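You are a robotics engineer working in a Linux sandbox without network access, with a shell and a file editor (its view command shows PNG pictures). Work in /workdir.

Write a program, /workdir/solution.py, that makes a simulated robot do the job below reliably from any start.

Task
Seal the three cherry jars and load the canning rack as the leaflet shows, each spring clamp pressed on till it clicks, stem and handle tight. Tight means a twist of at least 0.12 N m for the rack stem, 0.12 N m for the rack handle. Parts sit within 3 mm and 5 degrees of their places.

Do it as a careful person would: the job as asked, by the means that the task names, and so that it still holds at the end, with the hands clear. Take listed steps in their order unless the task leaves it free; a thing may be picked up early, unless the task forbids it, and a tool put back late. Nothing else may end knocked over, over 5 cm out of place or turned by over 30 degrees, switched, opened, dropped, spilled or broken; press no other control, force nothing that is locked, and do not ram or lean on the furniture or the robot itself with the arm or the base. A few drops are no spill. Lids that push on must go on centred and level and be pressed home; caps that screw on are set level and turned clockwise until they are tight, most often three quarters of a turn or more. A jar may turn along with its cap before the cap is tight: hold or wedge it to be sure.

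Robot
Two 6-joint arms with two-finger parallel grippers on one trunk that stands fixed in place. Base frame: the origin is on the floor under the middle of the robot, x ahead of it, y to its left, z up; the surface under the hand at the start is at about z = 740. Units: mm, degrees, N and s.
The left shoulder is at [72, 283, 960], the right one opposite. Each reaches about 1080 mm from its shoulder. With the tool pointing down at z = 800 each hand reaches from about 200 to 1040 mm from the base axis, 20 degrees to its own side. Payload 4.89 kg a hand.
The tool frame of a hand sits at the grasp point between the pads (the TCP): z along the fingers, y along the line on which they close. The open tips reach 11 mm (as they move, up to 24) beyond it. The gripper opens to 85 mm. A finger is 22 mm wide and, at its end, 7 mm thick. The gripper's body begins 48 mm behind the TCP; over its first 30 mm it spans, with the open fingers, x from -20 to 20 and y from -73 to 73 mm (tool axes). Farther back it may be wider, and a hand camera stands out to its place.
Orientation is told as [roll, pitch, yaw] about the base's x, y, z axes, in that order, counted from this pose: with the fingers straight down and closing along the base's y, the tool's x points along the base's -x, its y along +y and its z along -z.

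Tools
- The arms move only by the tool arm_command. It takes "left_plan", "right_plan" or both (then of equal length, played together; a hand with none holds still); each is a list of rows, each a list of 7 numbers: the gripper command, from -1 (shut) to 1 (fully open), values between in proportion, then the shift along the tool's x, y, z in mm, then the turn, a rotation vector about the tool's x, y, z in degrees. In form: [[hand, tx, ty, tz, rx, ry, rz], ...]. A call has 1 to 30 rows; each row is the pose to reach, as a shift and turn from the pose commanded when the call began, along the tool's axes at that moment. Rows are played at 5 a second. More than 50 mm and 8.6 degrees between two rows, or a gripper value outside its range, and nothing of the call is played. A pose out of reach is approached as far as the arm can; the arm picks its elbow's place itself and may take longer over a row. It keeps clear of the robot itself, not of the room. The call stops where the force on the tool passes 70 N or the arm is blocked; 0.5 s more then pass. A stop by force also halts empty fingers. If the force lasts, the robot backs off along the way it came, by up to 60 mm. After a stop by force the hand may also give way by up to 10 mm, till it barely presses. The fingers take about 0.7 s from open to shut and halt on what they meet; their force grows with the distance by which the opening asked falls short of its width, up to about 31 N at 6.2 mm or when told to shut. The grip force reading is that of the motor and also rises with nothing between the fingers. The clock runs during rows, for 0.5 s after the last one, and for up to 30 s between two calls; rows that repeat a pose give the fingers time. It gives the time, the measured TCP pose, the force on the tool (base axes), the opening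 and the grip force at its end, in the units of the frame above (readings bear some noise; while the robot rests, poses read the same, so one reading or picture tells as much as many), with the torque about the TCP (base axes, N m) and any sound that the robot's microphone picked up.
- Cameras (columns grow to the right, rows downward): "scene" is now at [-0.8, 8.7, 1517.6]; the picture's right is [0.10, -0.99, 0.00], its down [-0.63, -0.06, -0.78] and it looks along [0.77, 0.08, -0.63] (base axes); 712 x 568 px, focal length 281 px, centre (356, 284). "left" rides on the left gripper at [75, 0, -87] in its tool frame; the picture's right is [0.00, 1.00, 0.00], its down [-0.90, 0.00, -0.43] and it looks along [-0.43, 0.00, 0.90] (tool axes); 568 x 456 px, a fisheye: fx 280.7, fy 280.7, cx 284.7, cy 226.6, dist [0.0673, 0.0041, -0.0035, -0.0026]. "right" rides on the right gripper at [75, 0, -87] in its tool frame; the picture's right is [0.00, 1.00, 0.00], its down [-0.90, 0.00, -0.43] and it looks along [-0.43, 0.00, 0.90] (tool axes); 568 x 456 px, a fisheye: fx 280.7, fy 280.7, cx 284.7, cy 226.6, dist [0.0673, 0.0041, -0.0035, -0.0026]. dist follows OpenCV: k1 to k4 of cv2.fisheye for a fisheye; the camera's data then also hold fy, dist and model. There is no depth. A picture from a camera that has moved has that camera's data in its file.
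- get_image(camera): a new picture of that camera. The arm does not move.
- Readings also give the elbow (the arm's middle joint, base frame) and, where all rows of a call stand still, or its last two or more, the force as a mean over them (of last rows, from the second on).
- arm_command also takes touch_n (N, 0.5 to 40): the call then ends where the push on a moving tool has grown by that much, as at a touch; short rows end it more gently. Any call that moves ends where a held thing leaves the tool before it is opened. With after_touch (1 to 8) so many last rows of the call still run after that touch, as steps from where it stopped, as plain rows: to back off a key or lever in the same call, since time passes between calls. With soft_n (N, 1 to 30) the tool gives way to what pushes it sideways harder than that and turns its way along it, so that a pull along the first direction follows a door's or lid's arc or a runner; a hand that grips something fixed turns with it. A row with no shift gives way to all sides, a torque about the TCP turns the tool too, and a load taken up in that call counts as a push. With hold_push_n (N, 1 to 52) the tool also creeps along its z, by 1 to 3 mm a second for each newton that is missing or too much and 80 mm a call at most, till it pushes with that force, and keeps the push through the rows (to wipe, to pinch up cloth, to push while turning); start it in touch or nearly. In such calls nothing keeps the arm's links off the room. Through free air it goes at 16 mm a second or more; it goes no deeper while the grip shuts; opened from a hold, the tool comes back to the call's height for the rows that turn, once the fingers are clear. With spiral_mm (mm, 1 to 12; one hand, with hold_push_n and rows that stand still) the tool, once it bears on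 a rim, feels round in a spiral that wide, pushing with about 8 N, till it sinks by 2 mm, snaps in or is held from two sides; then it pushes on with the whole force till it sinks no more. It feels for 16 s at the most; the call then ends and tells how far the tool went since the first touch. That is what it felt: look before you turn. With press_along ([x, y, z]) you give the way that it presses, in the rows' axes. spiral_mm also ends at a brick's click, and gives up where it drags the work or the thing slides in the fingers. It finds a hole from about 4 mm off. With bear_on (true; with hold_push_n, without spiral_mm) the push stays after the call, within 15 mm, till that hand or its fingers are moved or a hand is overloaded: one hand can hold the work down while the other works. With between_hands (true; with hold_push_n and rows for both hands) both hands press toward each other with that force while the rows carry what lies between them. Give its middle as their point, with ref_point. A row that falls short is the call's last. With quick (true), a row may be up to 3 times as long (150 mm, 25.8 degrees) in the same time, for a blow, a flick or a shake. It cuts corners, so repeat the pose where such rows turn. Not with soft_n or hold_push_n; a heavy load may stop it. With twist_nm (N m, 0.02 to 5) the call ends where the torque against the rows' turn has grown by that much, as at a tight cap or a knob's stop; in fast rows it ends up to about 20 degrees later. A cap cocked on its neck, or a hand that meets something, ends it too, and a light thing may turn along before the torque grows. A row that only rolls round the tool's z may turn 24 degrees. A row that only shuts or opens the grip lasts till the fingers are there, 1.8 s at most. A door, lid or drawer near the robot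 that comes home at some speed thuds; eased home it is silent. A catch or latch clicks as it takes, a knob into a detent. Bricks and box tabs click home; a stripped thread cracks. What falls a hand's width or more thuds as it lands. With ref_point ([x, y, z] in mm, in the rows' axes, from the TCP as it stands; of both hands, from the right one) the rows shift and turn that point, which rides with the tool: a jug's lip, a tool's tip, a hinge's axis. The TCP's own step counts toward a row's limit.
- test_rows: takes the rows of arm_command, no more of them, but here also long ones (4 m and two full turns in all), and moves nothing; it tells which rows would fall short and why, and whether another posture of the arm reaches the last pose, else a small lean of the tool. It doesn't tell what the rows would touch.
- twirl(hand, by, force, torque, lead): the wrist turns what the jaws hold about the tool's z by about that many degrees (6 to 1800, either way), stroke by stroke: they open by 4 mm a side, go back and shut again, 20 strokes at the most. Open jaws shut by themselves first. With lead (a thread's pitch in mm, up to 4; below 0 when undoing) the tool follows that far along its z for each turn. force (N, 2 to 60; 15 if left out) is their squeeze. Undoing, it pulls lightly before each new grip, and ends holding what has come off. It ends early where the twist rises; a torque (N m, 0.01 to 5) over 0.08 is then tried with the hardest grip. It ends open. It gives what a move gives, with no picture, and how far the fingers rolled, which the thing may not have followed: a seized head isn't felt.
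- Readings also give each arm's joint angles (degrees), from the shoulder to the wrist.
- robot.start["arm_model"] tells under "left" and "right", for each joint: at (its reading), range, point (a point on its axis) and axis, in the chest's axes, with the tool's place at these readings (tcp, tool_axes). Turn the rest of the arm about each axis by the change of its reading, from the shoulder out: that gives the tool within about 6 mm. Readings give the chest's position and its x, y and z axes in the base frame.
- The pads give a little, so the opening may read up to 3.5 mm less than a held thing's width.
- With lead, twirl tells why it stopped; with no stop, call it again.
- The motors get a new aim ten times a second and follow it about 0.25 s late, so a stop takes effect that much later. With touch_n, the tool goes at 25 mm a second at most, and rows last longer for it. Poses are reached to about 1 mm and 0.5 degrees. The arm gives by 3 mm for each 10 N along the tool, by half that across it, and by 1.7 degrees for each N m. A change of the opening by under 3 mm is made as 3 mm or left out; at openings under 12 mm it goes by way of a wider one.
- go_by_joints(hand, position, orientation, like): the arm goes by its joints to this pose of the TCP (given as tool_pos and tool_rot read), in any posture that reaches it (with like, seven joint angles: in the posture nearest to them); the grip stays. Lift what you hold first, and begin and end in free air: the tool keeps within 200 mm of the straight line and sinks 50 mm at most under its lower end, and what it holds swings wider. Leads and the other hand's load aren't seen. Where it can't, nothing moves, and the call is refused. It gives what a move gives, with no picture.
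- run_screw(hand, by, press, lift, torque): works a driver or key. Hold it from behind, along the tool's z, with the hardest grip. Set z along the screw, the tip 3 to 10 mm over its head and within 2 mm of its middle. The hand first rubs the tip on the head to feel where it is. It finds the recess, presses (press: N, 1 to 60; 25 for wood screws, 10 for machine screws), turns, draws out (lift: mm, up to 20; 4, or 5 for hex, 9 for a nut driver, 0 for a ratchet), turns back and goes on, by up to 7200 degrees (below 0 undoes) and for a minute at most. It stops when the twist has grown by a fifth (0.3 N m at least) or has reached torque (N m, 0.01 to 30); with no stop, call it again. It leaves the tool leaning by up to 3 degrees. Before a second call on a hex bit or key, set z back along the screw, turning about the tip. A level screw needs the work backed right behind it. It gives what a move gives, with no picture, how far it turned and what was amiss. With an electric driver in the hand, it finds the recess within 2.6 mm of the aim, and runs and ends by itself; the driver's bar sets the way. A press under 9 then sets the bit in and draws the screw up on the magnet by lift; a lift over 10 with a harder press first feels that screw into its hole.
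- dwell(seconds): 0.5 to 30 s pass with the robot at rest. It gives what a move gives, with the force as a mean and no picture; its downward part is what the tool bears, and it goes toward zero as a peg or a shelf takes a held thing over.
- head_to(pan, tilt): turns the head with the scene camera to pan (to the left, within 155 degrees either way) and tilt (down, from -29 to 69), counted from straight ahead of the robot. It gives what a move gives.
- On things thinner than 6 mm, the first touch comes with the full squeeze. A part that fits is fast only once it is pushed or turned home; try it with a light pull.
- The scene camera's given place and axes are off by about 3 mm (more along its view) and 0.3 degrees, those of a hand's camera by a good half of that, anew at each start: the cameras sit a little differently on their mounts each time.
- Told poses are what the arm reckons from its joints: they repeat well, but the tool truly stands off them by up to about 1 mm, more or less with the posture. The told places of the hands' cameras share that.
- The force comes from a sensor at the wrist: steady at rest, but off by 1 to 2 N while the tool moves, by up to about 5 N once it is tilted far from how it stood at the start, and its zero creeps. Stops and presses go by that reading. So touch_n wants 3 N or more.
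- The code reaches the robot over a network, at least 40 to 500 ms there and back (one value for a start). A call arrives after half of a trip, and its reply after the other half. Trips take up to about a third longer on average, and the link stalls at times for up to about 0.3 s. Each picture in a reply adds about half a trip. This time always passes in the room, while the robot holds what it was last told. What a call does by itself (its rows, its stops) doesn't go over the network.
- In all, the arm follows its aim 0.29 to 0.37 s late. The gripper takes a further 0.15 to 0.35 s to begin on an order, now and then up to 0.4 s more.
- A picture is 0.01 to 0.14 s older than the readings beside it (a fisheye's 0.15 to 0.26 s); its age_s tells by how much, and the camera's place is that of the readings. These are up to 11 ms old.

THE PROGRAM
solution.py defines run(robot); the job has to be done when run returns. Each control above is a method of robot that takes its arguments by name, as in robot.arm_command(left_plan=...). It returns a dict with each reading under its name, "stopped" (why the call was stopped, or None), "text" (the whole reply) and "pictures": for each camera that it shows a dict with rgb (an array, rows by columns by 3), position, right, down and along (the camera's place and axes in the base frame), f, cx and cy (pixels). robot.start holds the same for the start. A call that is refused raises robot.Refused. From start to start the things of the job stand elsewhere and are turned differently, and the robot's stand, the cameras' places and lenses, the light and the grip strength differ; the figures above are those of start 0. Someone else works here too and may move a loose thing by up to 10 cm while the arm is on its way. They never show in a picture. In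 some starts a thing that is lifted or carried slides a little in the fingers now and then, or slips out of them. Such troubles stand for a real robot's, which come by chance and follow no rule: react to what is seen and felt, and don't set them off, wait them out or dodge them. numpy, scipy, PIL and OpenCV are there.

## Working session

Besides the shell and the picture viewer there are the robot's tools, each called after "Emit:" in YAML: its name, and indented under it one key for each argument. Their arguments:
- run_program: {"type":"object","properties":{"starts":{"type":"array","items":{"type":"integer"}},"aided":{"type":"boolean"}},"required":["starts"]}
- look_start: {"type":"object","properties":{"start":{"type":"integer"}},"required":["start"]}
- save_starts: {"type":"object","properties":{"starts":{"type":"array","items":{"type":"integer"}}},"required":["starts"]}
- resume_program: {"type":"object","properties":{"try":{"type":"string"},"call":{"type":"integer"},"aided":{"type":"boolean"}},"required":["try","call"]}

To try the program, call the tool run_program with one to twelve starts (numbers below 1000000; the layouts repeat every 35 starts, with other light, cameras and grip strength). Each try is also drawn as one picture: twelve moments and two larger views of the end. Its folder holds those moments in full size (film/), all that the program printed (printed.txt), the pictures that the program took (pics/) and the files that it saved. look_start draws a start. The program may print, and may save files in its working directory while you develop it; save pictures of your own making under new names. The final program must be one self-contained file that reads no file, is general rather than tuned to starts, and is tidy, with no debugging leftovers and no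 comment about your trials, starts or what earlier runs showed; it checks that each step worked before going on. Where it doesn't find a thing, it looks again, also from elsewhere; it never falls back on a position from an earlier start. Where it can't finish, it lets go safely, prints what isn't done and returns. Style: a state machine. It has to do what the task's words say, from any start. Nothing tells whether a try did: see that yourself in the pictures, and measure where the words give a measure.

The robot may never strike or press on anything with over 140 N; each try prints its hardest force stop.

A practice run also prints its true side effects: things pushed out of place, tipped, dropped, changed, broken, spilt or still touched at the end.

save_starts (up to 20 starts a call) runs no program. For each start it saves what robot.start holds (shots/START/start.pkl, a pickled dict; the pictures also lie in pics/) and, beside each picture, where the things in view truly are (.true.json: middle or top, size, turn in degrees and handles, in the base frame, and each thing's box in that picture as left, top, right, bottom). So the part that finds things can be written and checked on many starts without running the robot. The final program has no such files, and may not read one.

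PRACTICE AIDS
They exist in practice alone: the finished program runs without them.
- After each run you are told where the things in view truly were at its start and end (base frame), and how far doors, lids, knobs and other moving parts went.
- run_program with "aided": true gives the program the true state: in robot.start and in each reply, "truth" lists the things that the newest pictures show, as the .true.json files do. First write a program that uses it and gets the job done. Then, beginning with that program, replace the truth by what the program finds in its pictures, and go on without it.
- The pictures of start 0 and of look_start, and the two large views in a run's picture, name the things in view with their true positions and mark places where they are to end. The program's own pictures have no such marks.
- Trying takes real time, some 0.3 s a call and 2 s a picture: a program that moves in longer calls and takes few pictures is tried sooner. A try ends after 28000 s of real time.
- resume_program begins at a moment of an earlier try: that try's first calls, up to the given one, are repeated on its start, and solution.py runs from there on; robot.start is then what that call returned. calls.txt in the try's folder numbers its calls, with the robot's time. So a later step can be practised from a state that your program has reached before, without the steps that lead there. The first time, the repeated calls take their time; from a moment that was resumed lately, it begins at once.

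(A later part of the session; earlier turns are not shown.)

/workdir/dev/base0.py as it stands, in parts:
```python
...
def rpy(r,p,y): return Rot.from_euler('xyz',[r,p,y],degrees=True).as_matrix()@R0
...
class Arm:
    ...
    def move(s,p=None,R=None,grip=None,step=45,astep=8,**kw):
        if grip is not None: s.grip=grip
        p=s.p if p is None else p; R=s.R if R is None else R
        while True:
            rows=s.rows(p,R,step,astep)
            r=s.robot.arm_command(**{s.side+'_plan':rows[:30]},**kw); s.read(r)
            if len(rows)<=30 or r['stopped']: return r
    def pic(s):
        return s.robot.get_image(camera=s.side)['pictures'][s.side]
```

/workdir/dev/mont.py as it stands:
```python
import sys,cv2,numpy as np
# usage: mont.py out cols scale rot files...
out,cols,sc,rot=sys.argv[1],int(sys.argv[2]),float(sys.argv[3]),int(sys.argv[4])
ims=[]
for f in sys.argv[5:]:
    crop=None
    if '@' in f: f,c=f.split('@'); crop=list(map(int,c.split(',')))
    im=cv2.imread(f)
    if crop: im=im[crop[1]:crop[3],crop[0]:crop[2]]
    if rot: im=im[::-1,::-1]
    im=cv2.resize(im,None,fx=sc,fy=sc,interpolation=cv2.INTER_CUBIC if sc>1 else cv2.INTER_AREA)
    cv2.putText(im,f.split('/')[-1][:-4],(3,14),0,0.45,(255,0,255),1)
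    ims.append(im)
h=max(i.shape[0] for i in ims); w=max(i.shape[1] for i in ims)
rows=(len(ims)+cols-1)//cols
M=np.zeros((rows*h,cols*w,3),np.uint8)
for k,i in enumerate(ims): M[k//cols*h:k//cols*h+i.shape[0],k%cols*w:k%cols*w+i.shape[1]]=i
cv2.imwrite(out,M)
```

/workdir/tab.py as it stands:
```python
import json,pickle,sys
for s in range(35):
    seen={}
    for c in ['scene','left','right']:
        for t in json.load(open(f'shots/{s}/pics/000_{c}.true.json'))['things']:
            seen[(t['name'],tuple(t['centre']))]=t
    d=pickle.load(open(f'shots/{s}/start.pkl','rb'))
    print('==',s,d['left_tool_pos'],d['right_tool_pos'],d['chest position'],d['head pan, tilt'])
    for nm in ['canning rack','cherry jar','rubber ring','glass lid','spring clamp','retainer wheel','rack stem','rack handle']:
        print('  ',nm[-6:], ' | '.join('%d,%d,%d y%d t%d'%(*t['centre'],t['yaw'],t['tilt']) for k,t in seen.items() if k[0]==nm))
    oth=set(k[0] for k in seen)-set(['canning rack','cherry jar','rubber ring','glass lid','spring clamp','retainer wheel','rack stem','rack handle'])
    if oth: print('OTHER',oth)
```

View /workdir/v/a.png

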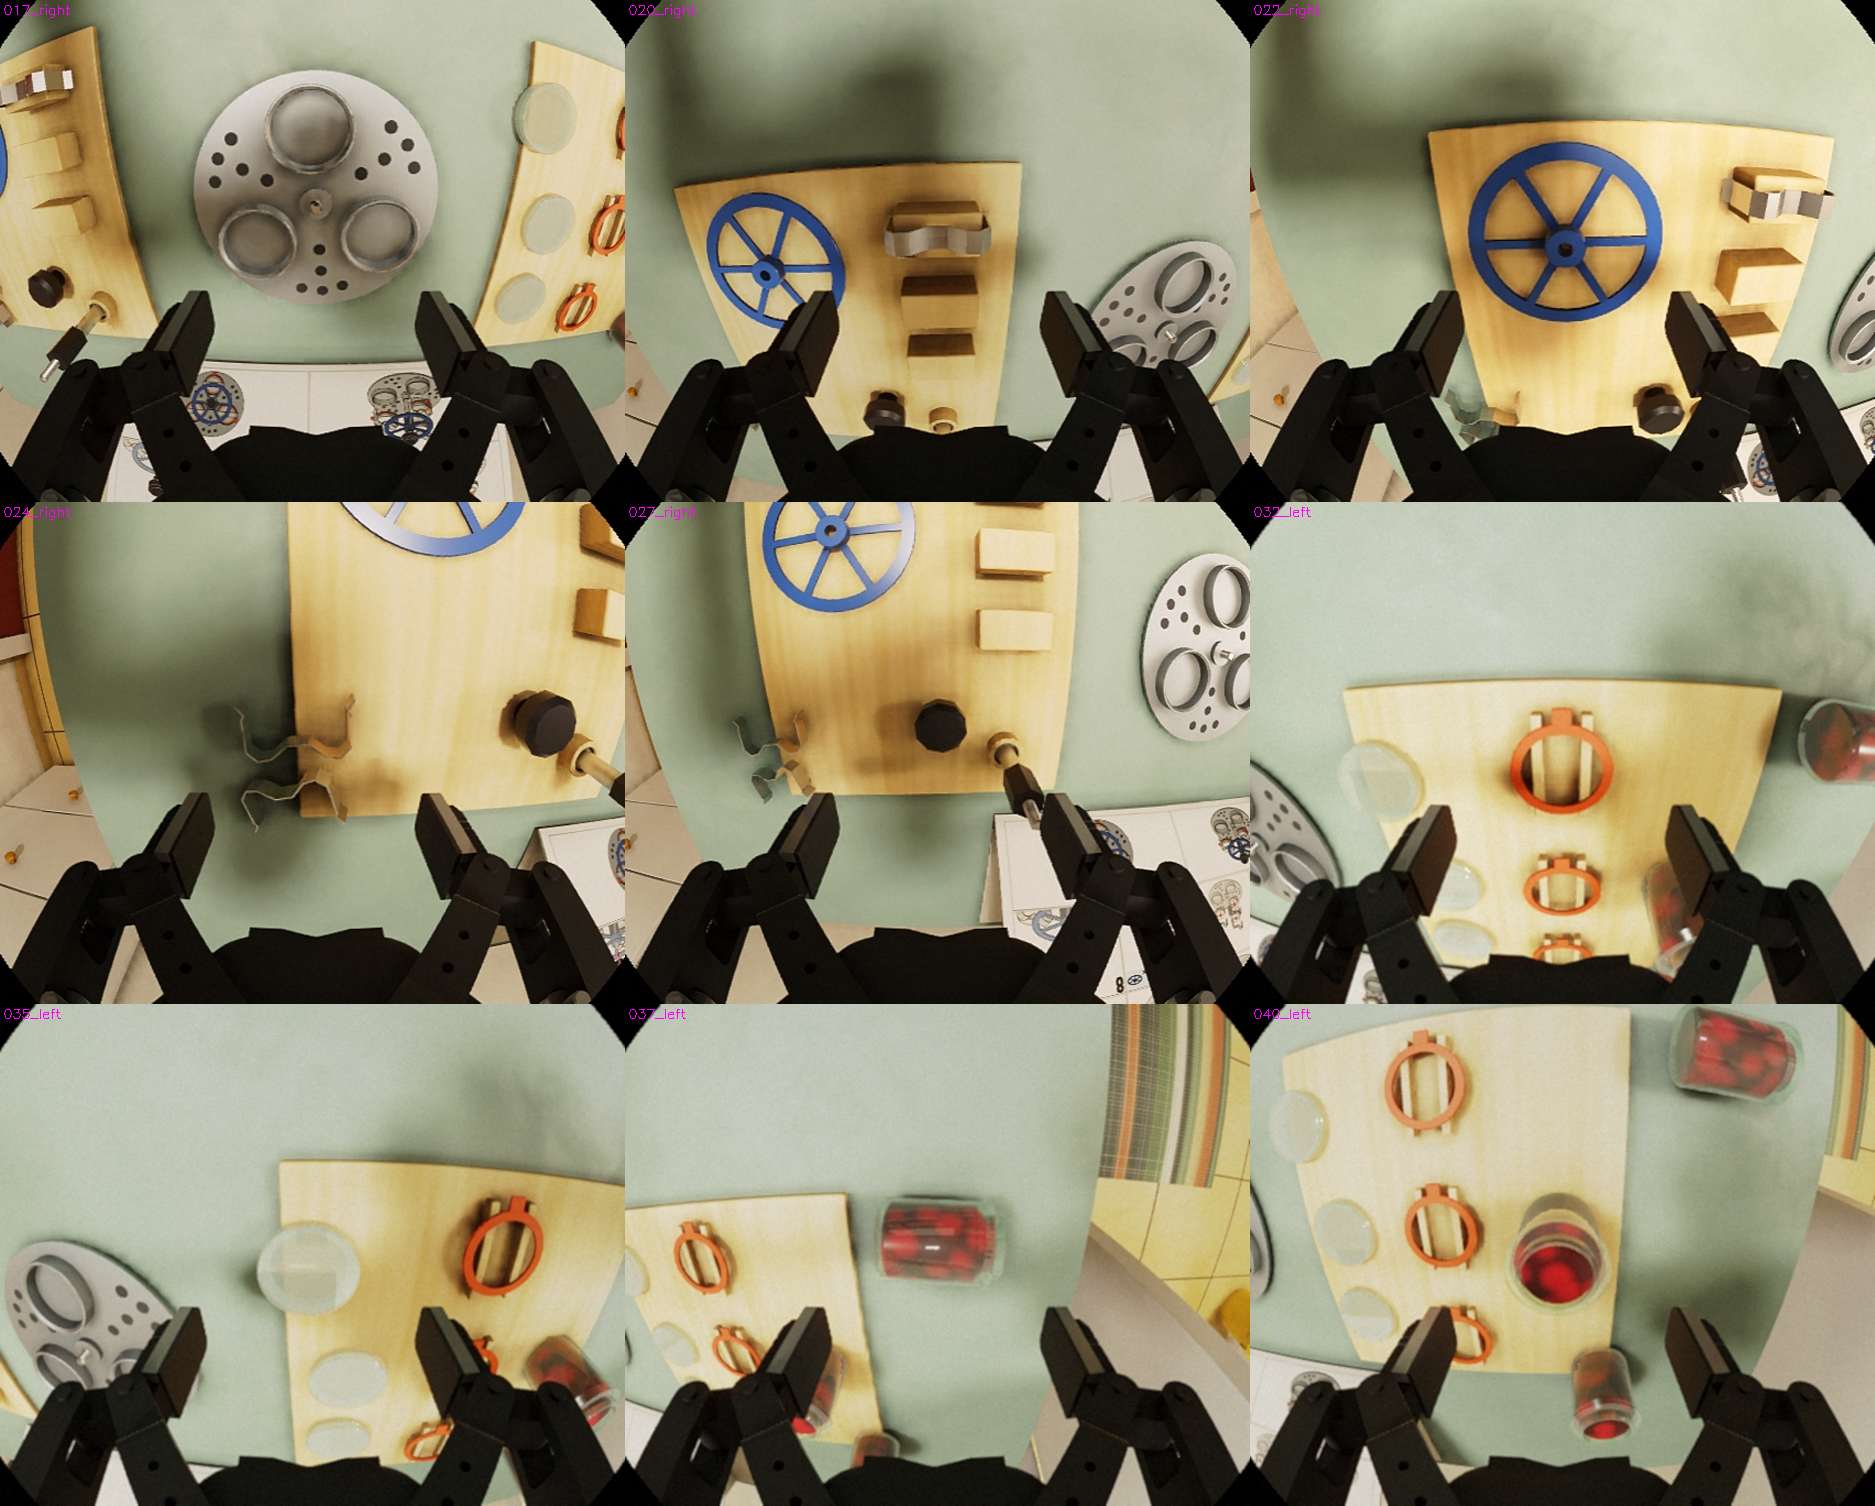

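```bash
cd /workdir; cat > dev/cam.py <<'E'
import json,cv2,numpy as np
class Cam:
    def __init__(s,d):
        if isinstance(d,str):
            f=d[:-4] if d.endswith('.png') else d
            d=json.load(open(f+'.json')); d['rgb']=cv2.imread(f+'.png')[:,:,::-1].copy()
        s.d=d; s.rgb=d['rgb']; s.p=np.array(d['position'],float); s.A=np.array([d['right'],d['down'],d['along']],float)
        s.f=d['f']; s.c=np.array([d['cx'],d['cy']]); s.k=d.get('dist')
    def proj(s,P):
        q=(np.asarray(P,float)-s.p)@s.A.T
        if s.k is None: return s.c+s.f*q[...,:2]/q[...,2:]
        r=np.hypot(q[...,0],q[...,1])+1e-9; t=np.arctan2(r,q[...,2]); t2=t*t; k=s.k
        td=t*(1+t2*(k[0]+t2*(k[1]+t2*(k[2]+t2*k[3]))))
        return s.c+s.f*q[...,:2]*(td/r)[...,None]
    def ray(s,uv):
        m=(np.asarray(uv,float)-s.c)/s.f
        if s.k is None: d=np.concatenate([m,np.ones(m.shape[:-1]+(1,))],-1)
        else:
            td=np.hypot(m[...,0],m[...,1])+1e-9; t=td.copy(); k=s.k
            for _ in range(8):
                t2=t*t; t=td/(1+t2*(k[0]+t2*(k[1]+t2*(k[2]+t2*k[3]))))
            d=np.concatenate([m*(np.sin(t)/td)[...,None],np.cos(t)[...,None]],-1)
        d=d@s.A; return d/np.linalg.norm(d,axis=-1,keepdims=True)
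    def onz(s,uv,z):
        d=s.ray(uv); return s.p+d*((z-s.p[2])/d[...,2])[...,None]
    def plane(s,o,u,v,w,h,res):
        a,b=np.meshgrid((np.arange(int(w/res))+.5)*res-w/2,(np.arange(int(h/res))+.5)*res-h/2)
        P=np.asarray(o,float)+a[...,None]*np.asarray(u,float)+b[...,None]*np.asarray(v,float)
        uv=s.proj(P).astype(np.float32)
        return cv2.remap(s.rgb,uv[...,0],uv[...,1],cv2.INTER_CUBIC)
def tri(obs):
    A=np.zeros((3,3));b=np.zeros(3)
    for c,uv in obs:
        d=c.ray(uv); M=np.eye(3)-np.outer(d,d); A+=M; b+=M@c.p
    return np.linalg.solve(A,b)
def grid(im,w,h,res,step=10):
    im=im.copy(); ov=im.copy()
    for x in np.arange(-(w//2//step)*step,w/2,step):
        cv2.line(ov,(int((x+w/2)/res),0),(int((x+w/2)/res),im.shape[0]),(0,255,255) if x else (255,0,255),1)
    for y in np.arange(-(h//2//step)*step,h/2,step):
        cv2.line(ov,(0,int((y+h/2)/res)),(im.shape[1],int((y+h/2)/res)),(0,255,255) if y else (255,0,255),1)
    return cv2.addWeighted(im,.7,ov,.3,0)
def save(f,ims,cols=3):
    if not isinstance(ims,list): ims=[ims]
    h=max(i.shape[0] for i in ims); w=max(i.shape[1] for i in ims); cols=min(cols,len(ims))
    M=np.zeros(((len(ims)+cols-1)//cols*h,cols*w,3),np.uint8)
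    for k,i in enumerate(ims):
        if i.ndim==2: i=np.dstack([i]*3)
        M[k//cols*h:k//cols*h+i.shape[0],k%cols*w:k%cols*w+i.shape[1]]=i
    cv2.imwrite(f,M[:,:,::-1])
E
cd dev; python3 - <<'E'
from cam import *
P='/workdir/runs/004_start0/pics/'
a,b,c,d=[Cam(P+x+'_right') for x in ['006','008','010','013']]
def px(x,y,ox,oy): return (567-(x-ox)/1.3,455-(y-oy)/1.3)
print('TL',tri([(a,px(232,284,0,0)),(b,px(803,282,738,0))]))
print('TR',tri([(a,px(650,287,0,0)),(b,px(1212,282,738,0))]))
print('BR',tri([(c,px(516,1056,0,593)),(d,px(1457,1020,738,593))]))
print('BL',d.onz(px(915,1060,738,593),740))
E
```

```text
TL [1184.02649293  209.70874991 1002.93606831]
TR [1187.02979055 -205.43520433 1001.34572648]
BR [1046.43687316 -207.39172263  738.62737881]
BL [1040.20820569  213.22219846  740.        ]
```

```bash
cd /workdir; cat dev/base0.py > solution.py; cat >> solution.py <<'E'
def look(A,target,dist,pitch,yaw=0,via=None):
    R=rpy(0,pitch,yaw); al=R@np.array([-0.43,0,0.903]); cam=np.array(target)-al*dist
    p=cam-R@np.array([75,0,-87.])
    r=A.move(p,R); print(target,p.round(),A.p,r['stopped']); return A.pic()
def run(robot):
    L=Arm(robot,'left'); A=Arm(robot,'right')
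    A.move([800,-100,950],rpy(0,-36,0))
    def lf(y,s): return [1043+0.48*s,y,740+0.877*s]
    look(A,lf(-95,55),150,-36)
    look(A,lf(110,55),150,-36)
    look(A,lf(50,135),150,-36)
    look(A,lf(-50,135),150,-36)
    look(A,lf(-150,215),150,-36)
    A.move([850,0,950],rpy(0,0,0))
    look(A,[864,11,750],170,25)
    look(A,[864,11,755],150,-30)
    look(A,[864,11,755],150,-30,60)
    A.move([800,-100,950],rpy(0,0,0))
    look(A,[756,-211,770],140,25)
    look(A,[756,-211,775],130,-30)
    A.move([800,-200,950],rpy(0,0,0))
    look(A,[950,-409,755],140,25)
    look(A,[950,-409,755],140,-10)
    A.move([900,-350,950],rpy(0,0,0))
    look(A,[966,-205,790],150,-30,60)
    A.move([800,-350,950],rpy(0,0,0))
    look(A,[793,-338,755],140,-30,0)
    A.move([600,-350,1000],rpy(0,0,0))
    L.move([754,498,900],rpy(0,0,0))
    look(L,[754,498,767],165,25)
    look(L,[754,498,767],150,-20)
    L.move([770,400,950],rpy(0,0,0))
    look(L,[875,390,795],150,-30)
    L.move([770,400,950],rpy(0,0,0))
    look(L,[771,305,757],140,25)
    look(L,[771,305,757],140,-30)
    look(L,[786,190,757],140,-30)
E
```

```text
(no output)
```

Emit:
run_program:
  starts: [0]

```text
start 0: the program ran to its end; ended at 71 s after 50 calls; force stops 0; side effects: none; picture: runs/005_start0/film.png
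truly, at the start (base frame, mm): canning rack middle [864.0, 11.0, 752.0], turned 154.0 degrees; cherry jar middle [754.0, 498.0, 767.0], turned 176.0 degrees; rubber ring middle [771.0, 305.0, 757.0], turned -180.0 degrees; glass lid middle [786.0, 190.0, 753.0], turned -147.0 degrees; cherry jar middle [875.0, 390.0, 785.0], turned -90.0 degrees; rubber ring middle [871.0, 305.0, 757.0], turned -180.0 degrees; glass lid middle [875.0, 217.0, 753.0], turned -90.0 degrees; cherry jar middle [1011.0, 426.0, 785.0], turned -114.0 degrees; rubber ring middle [971.0, 305.0, 757.0], turned -180.0 degrees; glass lid middle [955.0, 214.0, 753.0], turned -18.0 degrees; retainer wheel middle [793.0, -338.0, 754.0], turned -88.0 degrees; spring clamp middle [756.0, -211.0, 768.0], turned -88.0 degrees; spring clamp middle [950.0, -409.0, 755.0], turned 94.0 degrees; spring clamp middle [1001.0, -414.0, 754.0], turned -71.0 degrees; rack stem middle [966.0, -205.0, 802.0], turned -88.0 degrees; rack handle middle [938.0, -260.0, 764.0], turned 24.0 degrees
truly, at the end (base frame, mm): canning rack middle [864.0, 11.0, 752.0], turned 154.0 degrees; cherry jar middle [754.0, 498.0, 767.0], turned 176.0 degrees; rubber ring middle [771.0, 305.0, 757.0], turned -180.0 degrees; glass lid middle [786.0, 190.0, 753.0], turned -147.0 degrees; cherry jar middle [875.0, 390.0, 785.0], turned -90.0 degrees; rubber ring middle [871.0, 305.0, 757.0], turned -180.0 degrees; glass lid middle [875.0, 217.0, 753.0], turned -90.0 degrees; cherry jar middle [1011.0, 426.0, 785.0], turned -114.0 degrees; rubber ring middle [971.0, 305.0, 757.0], turned -180.0 degrees; glass lid middle [955.0, 214.0, 753.0], turned -18.0 degrees; retainer wheel middle [793.0, -338.0, 754.0], turned -88.0 degrees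; spring clamp middle [756.0, -211.0, 768.0], turned -88.0 degrees; spring clamp middle [950.0, -409.0, 755.0], turned 94.0 degrees; spring clamp middle [1001.0, -414.0, 754.0], turned -71.0 degrees; rack stem middle [966.0, -205.0, 802.0], turned -88.0 degrees; rack handle middle [938.0, -260.0, 764.0], turned 24.0 degrees
[1069.4, -95, 788.235] [1049.  -95.  834.] [1048.8  -96.2  833.8] None
[1069.4, 110, 788.235] [1049.  110.  834.] [1047.4  -86.3  834.2] None
[1107.8, 50, 858.395] [1088.   50.  904.] [1046.9  -84.7  835. ] None
[1107.8, -50, 858.395] [1088.  -50.  904.] [1047.9  -84.4  836.8] None
[1146.2, -150, 928.5550000000001] [1126. -150.  974.] [1048.1  -86.6  841.6] None
[864, 11, 750] [894.  11. 809.] [849.6  -1.1 950.6] None
[864, 11, 755] [849.  11. 802.] [849.5  11.2 802. ] None
[864, 11, 755] [856.  -2. 802.] [856.3  -2.  802.3] None
[756, -211, 770] [ 786. -211.  799.] [ 787.2 -210.6  800.3] None
[756, -211, 775] [ 757. -211.  811.] [ 757.3 -210.7  810.7] None
[950, -409, 755] [ 980. -409.  784.] [ 903.6 -322.2  852.6] None
[950, -409, 755] [ 958. -409.  796.] [ 956.9 -408.3  796.4] None
[966, -205, 790] [ 958. -218.  837.] [ 957.8 -218.7  836.9] None
[793, -338, 755] [ 786. -338.  797.] [ 785.7 -337.6  797.1] None
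[754, 498, 767] [784. 498. 821.] [783.6 498.1 822.3] None
[754, 498, 767] [747. 498. 816.] [746.7 497.9 815.8] None
[875, 390, 795] [860. 390. 842.] [859.9 390.  842.8] None
[771, 305, 757] [801. 305. 786.] [800.5 304.5 786.5] None
[771, 305, 757] [764. 305. 799.] [763.4 305.4 798.3] None
[786, 190, 757] [779. 190. 799.] [780.  190.2 798.2] None
```

```bash
cd /workdir/dev; ls ../runs/005_start0/pics | grep png | tr '\n' ' '; python3 - <<'E'
from cam import *
import glob
fs=sorted(glob.glob('/workdir/runs/005_start0/pics/*.png'))[3:]
P='/workdir/runs/004_start0/pics/'
def lf(y,s): return [1043+0.48*s,y,740+0.877*s]
c=Cam(fs[0]); u=(0,-1,0); v=(-.48,0,-.877)
ims=[c.plane(lf(-95,52),u,v,110,110,.16), Cam(P+'013_right').plane(lf(110,52),u,v,110,110,.16),Cam(P+'013_right').plane(lf(50,138),u,v,110,110,.16),Cam(P+'010_right').plane(lf(-150,215),u,v,110,110,.16)]
save('../v/a.png',ims,2)
E
```

```text
000_left.png 000_right.png 000_scene.png 004_right.png 006_right.png 008_right.png 011_right.png 013_right.png 017_right.png 019_right.png 022_right.png 026_right.png 028_right.png 032_right.png 034_right.png 038_right.png 042_right.png 048_left.png 050_left.png 054_left.png 058_left.png 060_left.png 063_left.png 
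```

View /workdir/v/a.png

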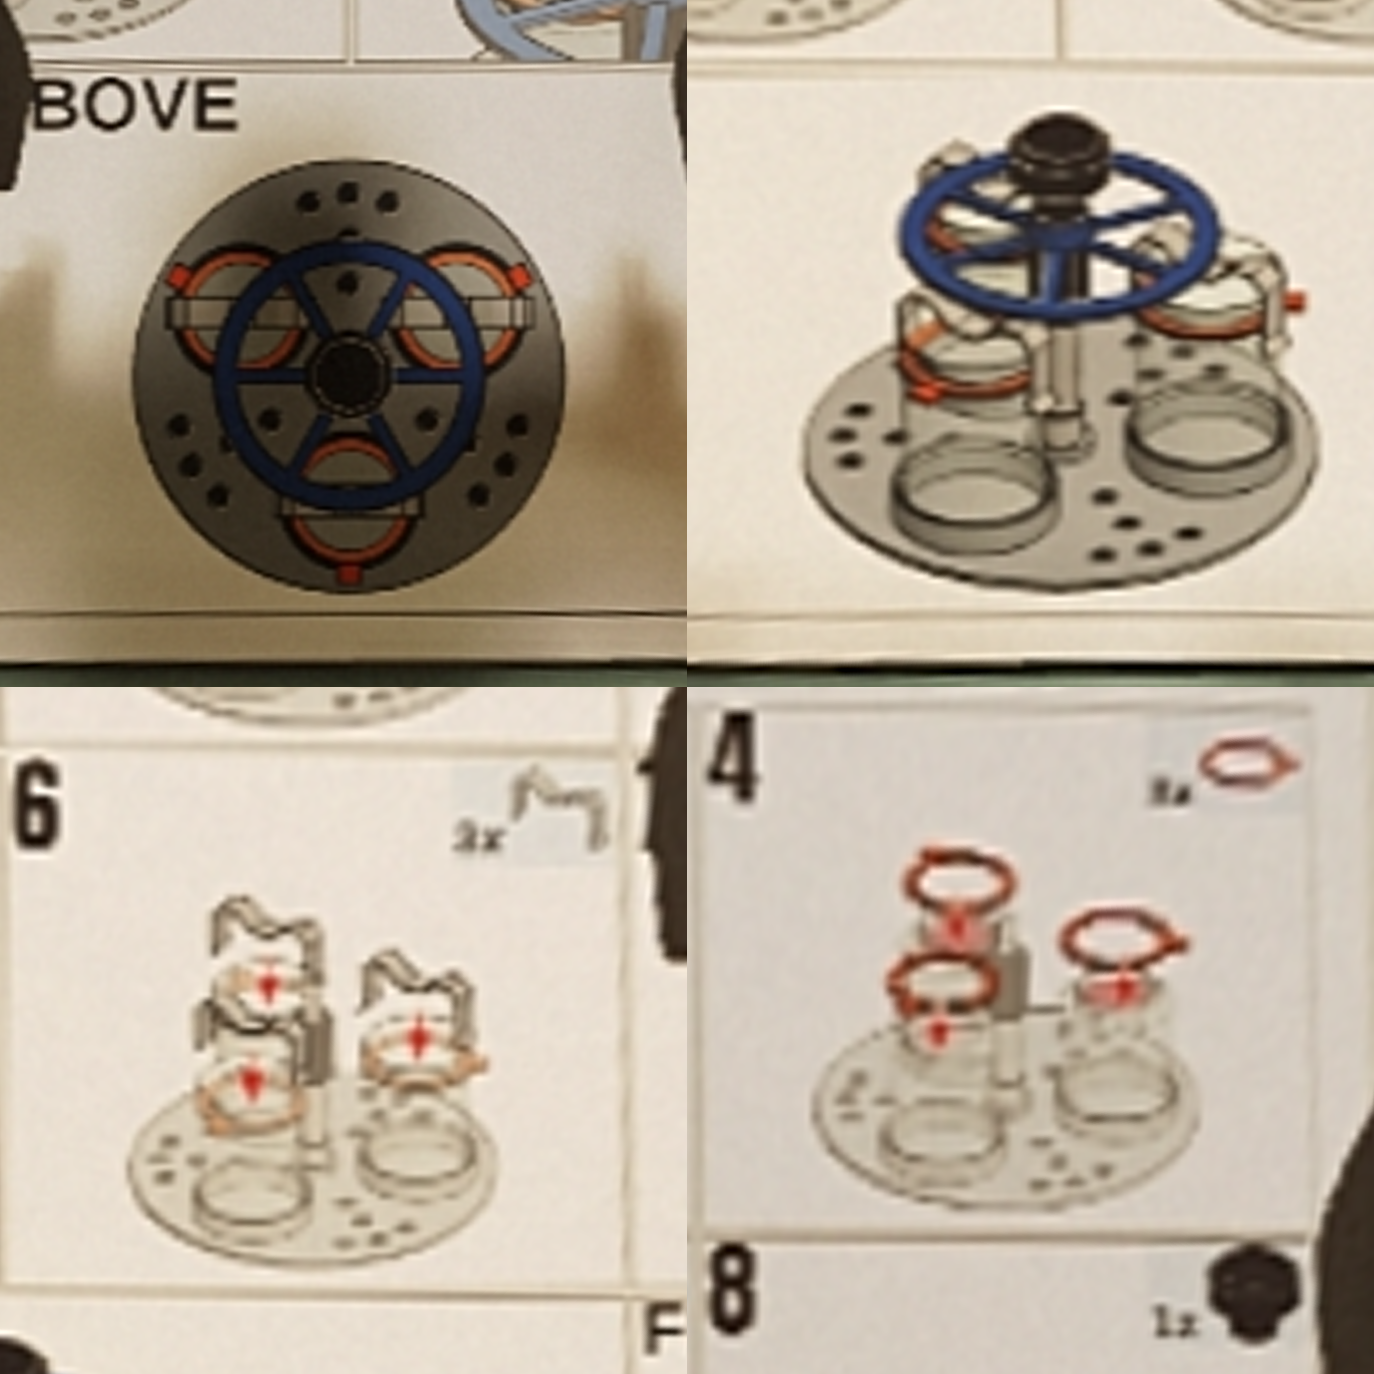

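```bash
cd /workdir; P=runs/005_start0/pics; python3 dev/mont.py v/a.png 3 2 1 $P/019_right.png@134,80,434,330 $P/026_right.png@134,100,434,330 $P/028_right.png@134,100,434,330 $P/034_right.png@134,100,434,330 $P/038_right.png@134,110,434,400 $P/042_right.png@134,100,434,330
```

```text
(no output)
```

View /workdir/v/a.png

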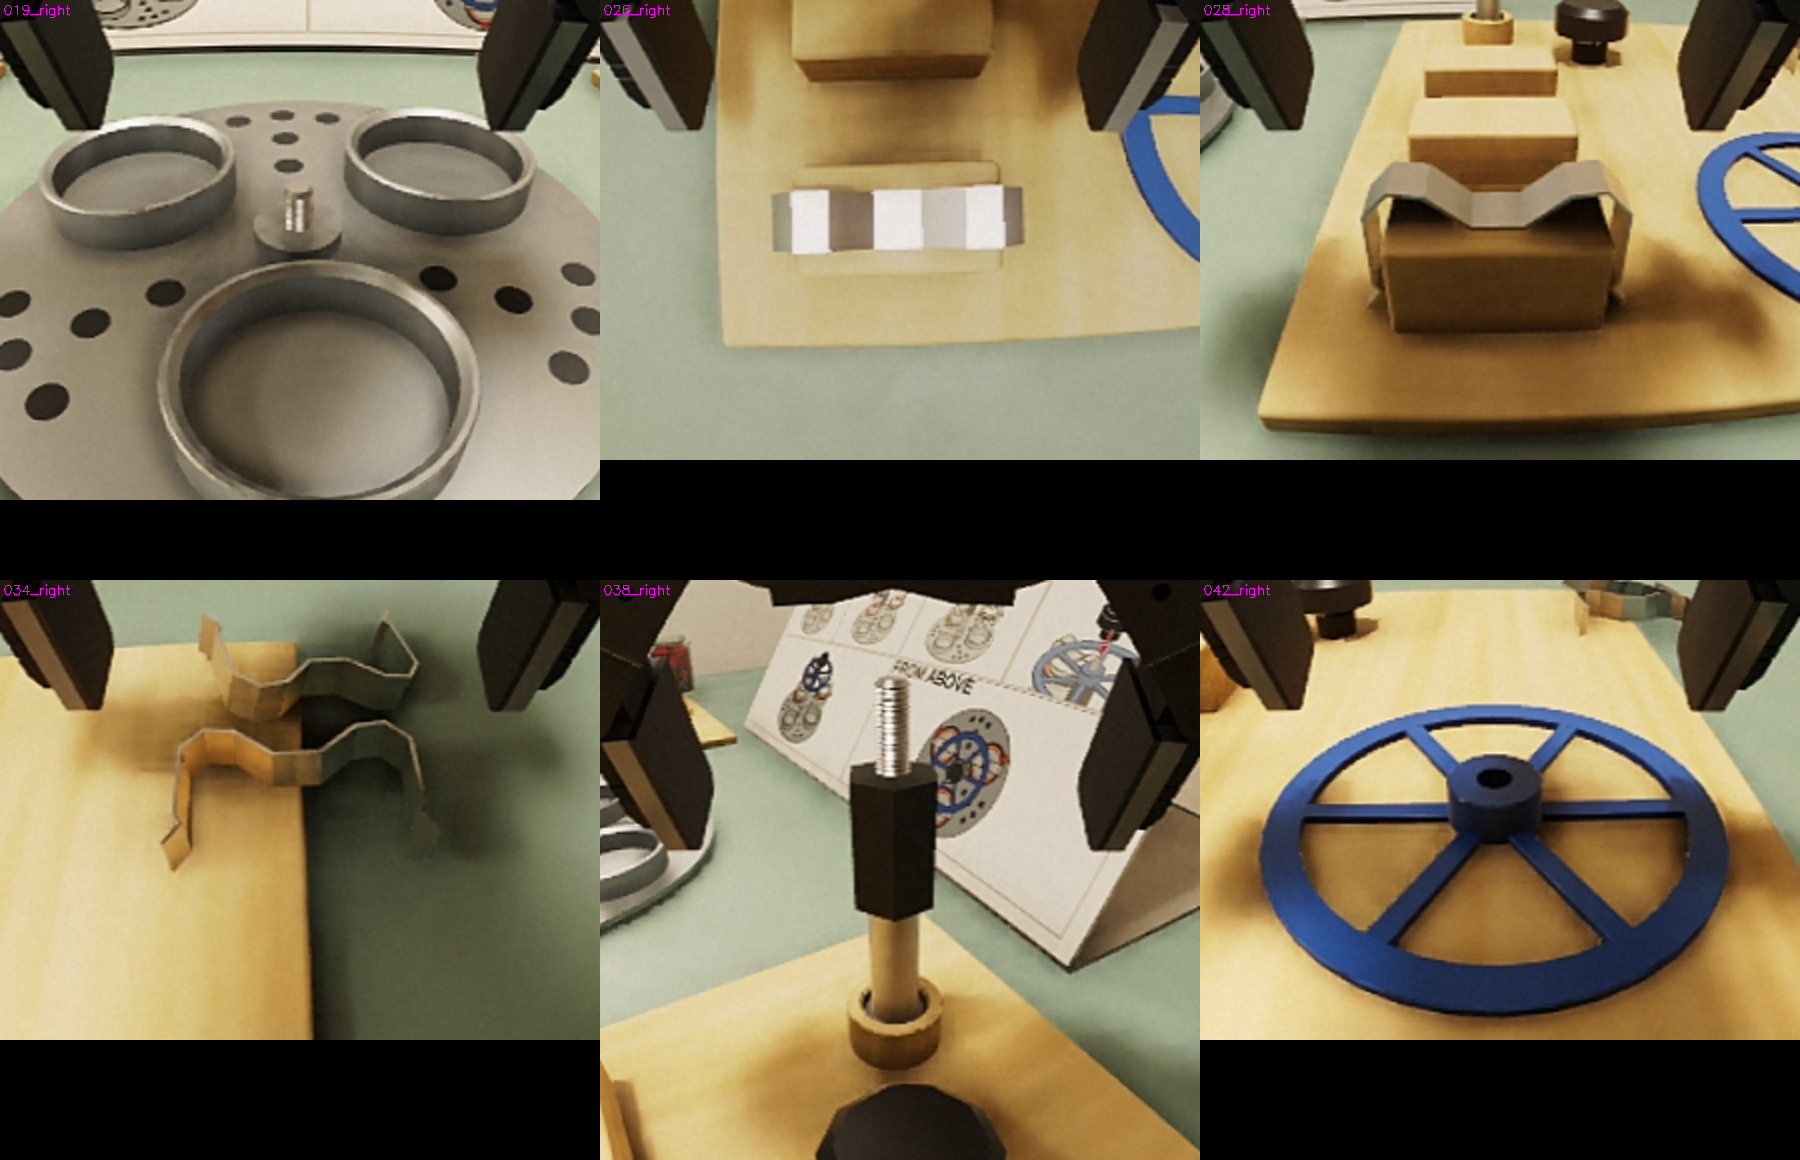

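```bash
cd /workdir; P=runs/005_start0/pics; python3 dev/mont.py v/b.png 3 2.6 1 $P/048_left.png@174,130,394,320 $P/050_left.png@174,130,394,320 $P/054_left.png@174,110,394,320 $P/058_left.png@174,130,394,320 $P/060_left.png@174,130,394,320 $P/063_left.png@174,130,394,320
```

```text
(no output)
```

View /workdir/v/b.png

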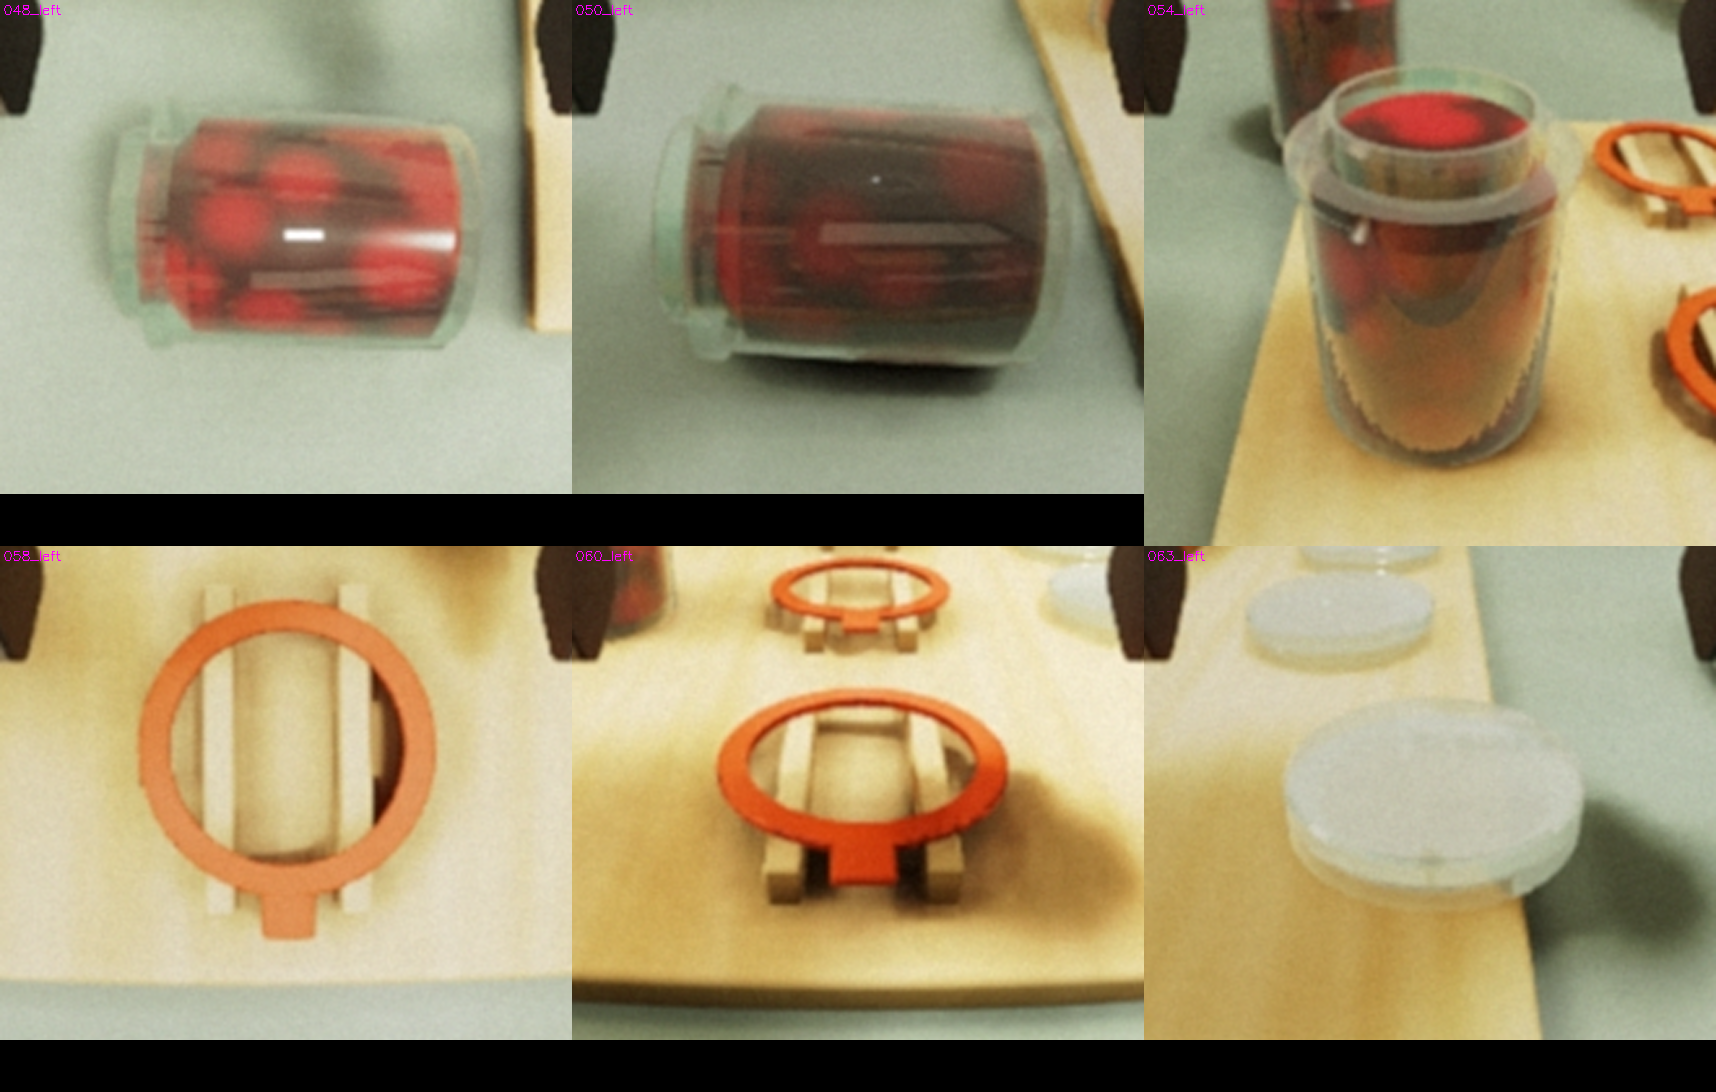

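```bash
cd /workdir/dev; python3 - <<'E'
from cam import *
P='/workdir/runs/005_start0/pics/'; Q='/workdir/runs/004_start0/pics/'
def pl(c,o,u,v,w,h,res): return grid(Cam(c).plane(o,u,v,w,h,res),w,h,res)
a=np.radians(154); ux=(np.cos(a),np.sin(a),0); uy=(np.sin(a),-np.cos(a),0)
ims=[pl(Q+'017_right',(864,11,744),ux,uy,200,200,1/3),
 pl(P+'034_right',(950,-409,762),(0,-1,0),(-1,0,0),100,100,1/6),
 pl(P+'048_left',(754,498,767),(0,-1,0),(-1,0,0),100,100,1/6),
 pl(P+'038_right',(966,-205,802),(.866,-.5,0),(0,0,-1),120,120,1/5),
 pl(P+'058_left',(775,305,758),(0,-1,0),(-1,0,0),100,100,1/6),
 pl(P+'028_right',(749,-211,768),(0,-1,0),(0,0,-1),100,100,1/6),
]
save('../v/a.png',ims,3)
E
```

```text
(no output)
```

View /workdir/v/a.png

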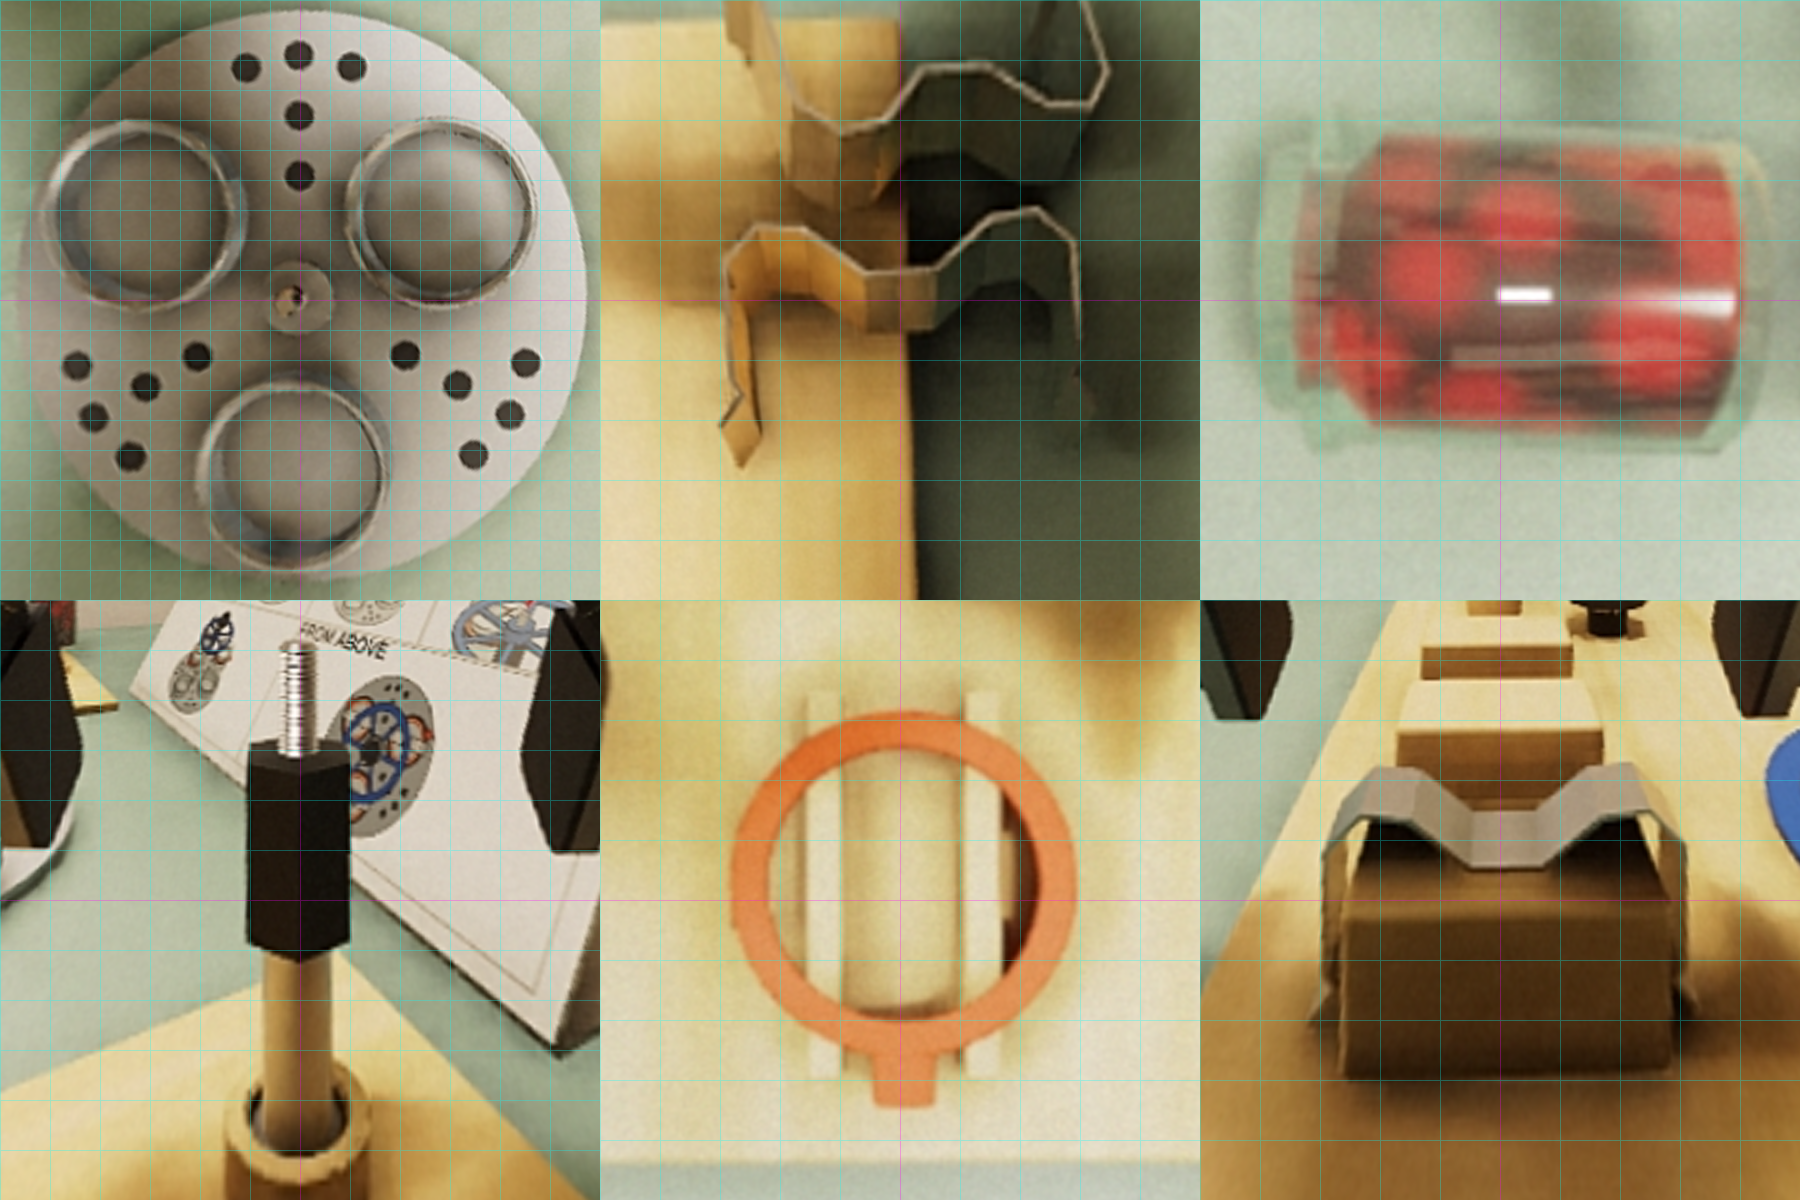

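```bash
cd /workdir
cat > dev/base1.py <<'E'
import math, pickle, json
import numpy as np, cv2
from scipy.spatial.transform import Rotation as Rot
np.set_printoptions(precision=1,suppress=True,linewidth=200)
R0 = np.diag([-1.0, 1.0, -1.0])
def rpy(r,p,y): return Rot.from_euler('xyz',[r,p,y],degrees=True).as_matrix()@R0
def to_rpy(R): return Rot.from_matrix(R@R0).as_euler('xyz',degrees=True)
def V(*a): return np.array(a,float)
def pol(r,a): return V(r*math.cos(math.radians(a)),r*math.sin(math.radians(a)),0)
STD=('time','left_','right_','chest','head','right joints','left joints')
class Arm:
    def __init__(s,robot,side):
        s.robot=robot; s.side=side; s.read(robot.start)
        s.grip=min(1,s.opening/42.5-1) if robot.start[side+'_finger_force']<3 else -1
    def read(s,r):
        s.r=r; s.p=np.array(r[s.side+'_tool_pos']); s.R=rpy(*r[s.side+'_tool_rot']); s.opening=r[s.side+'_opening']
        s.f=np.array(r[s.side+'_contact_force'])
    def log(s,tag):
        r=s.r; ex=[l for l in r['text'].split('\n') if not l.startswith(STD)]
        print('%-10s t%.0f'%(tag,r['time']),s.side[0],s.p,to_rpy(s.R),'F',s.f,'M',r[s.side+'_moment'],'op',s.opening,r[s.side+'_finger_force'],*ex)
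    def rows(s,p,R,step=45,astep=8):
        d=s.R.T@(np.array(p,float)-s.p); w=Rot.from_matrix(s.R.T@R).as_rotvec(degrees=True)
        n=max(1,int(math.ceil(max(np.linalg.norm(d)/step,np.linalg.norm(w)/astep))))
        return [[float(s.grip),*map(float,d*k/n),*map(float,w*k/n)] for k in range(1,n+1)]
    def cmd(s,rows,**kw):
        r=s.robot.arm_command(**{s.side+'_plan':rows},**kw); s.read(r); return r
    def move(s,p=None,R=None,step=45,astep=8,tag=None,**kw):
        p=s.p if p is None else p; R=s.R if R is None else R
        while True:
            rows=s.rows(p,R,step,astep)
            r=s.cmd(rows[:30],**kw)
            if len(rows)<=30 or r['stopped']: break
        if tag or r['stopped']: s.log(tag or 'STOP')
        return r
    def fine(s,p,R,tag=None):
        s.move(p,R)
        for k in range(3):
            if np.linalg.norm(s.p-p)<0.35: break
            s.move(p,R)
        if tag: s.log(tag+'/%d'%k)
    def jaw(s,mm,tag=None):
        s.grip=float(np.clip(mm/42.5-1,-1,1)); s.cmd([[s.grip,0,0,0,0,0,0]]*2)
        if tag: s.log(tag)
    def call(s,name,tag=None,**kw):
        r=getattr(s.robot,name)(**kw); s.read(r); s.log(tag or name); return r
    def pic(s):
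        r=s.robot.get_image(camera=s.side); s.truth=r.get('truth'); return r['pictures'][s.side]
    def show(s,*names):
        s.pic(); T=s.truth; T=T['things'] if isinstance(T,dict) else T
        for t in T:
            if any(n in t['name'] for n in names): print('    ',t['name'],t['centre'],t['yaw'],t['tilt'],t['foot_top_z'])
        return T
def look(A,target,dist,pitch,yaw=0):
    R=rpy(0,pitch,yaw); al=R@np.array([-0.43,0,0.903]); cam=np.array(target)-al*dist
    A.move(cam-R@np.array([75,0,-87.]),R)
E
cat dev/base1.py > solution.py; cat >> solution.py <<'E'
def run(robot):
    L=Arm(robot,'left'); A=Arm(robot,'right')
    c=V(827,24,0); yaw=-98
    # table touch with shut fingers
    A.jaw(0,'shut'); A.fine(V(600,-100,775),rpy(0,0,0),'above')
    A.move(V(600,-100,745),step=2,touch_n=4,tag='table')
    A.move(V(600,-100,850)); A.jaw(60); A.move(V(600,-100,775)); A.move(V(600,-100,745),step=2,touch_n=4,tag='table60')
    A.move(V(600,-100,850)); A.jaw(85)
    seat=c+pol(55,yaw-90)
    A.move(seat+V(0,0,850),rpy(0,0,-8)); A.fine(seat+V(0,0,768),rpy(0,0,-8),'collar')
    A.jaw(0,'grip'); A.pic()
    A.move(A.p+V(-60,0,0),step=8,tag='drag'); A.move(A.p+V(-60,0,0),rpy(0,0,0),step=8,tag='drag')
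    A.jaw(85,'open'); A.move(A.p+V(0,0,100)); T=A.show('rack')
    c=V(*[t for t in T if t['name']=='canning rack'][0]['centre']); c[2]=0
    for y in (0,90,-90,-165):
        A.move(c+V(0,0,870),rpy(0,0,y),tag='cal'); A.pic()
    A.move(c+V(0,0,820),rpy(0,-30,-45),tag='cal'); A.pic()
    A.move(V(800,-160,930),rpy(0,0,0))
    R=rpy(0,0,0)
    A.move(V(900,-160,900),R,tag='stem'); A.jaw(50); A.move(V(915,-160,870),R,tag='stem'); A.move(V(925,-160,830),R,tag='stem')
    print(robot.test_rows(right_plan=[[0,0,0,-50,0,0,0]]))
E
```

```text
(no output)
```

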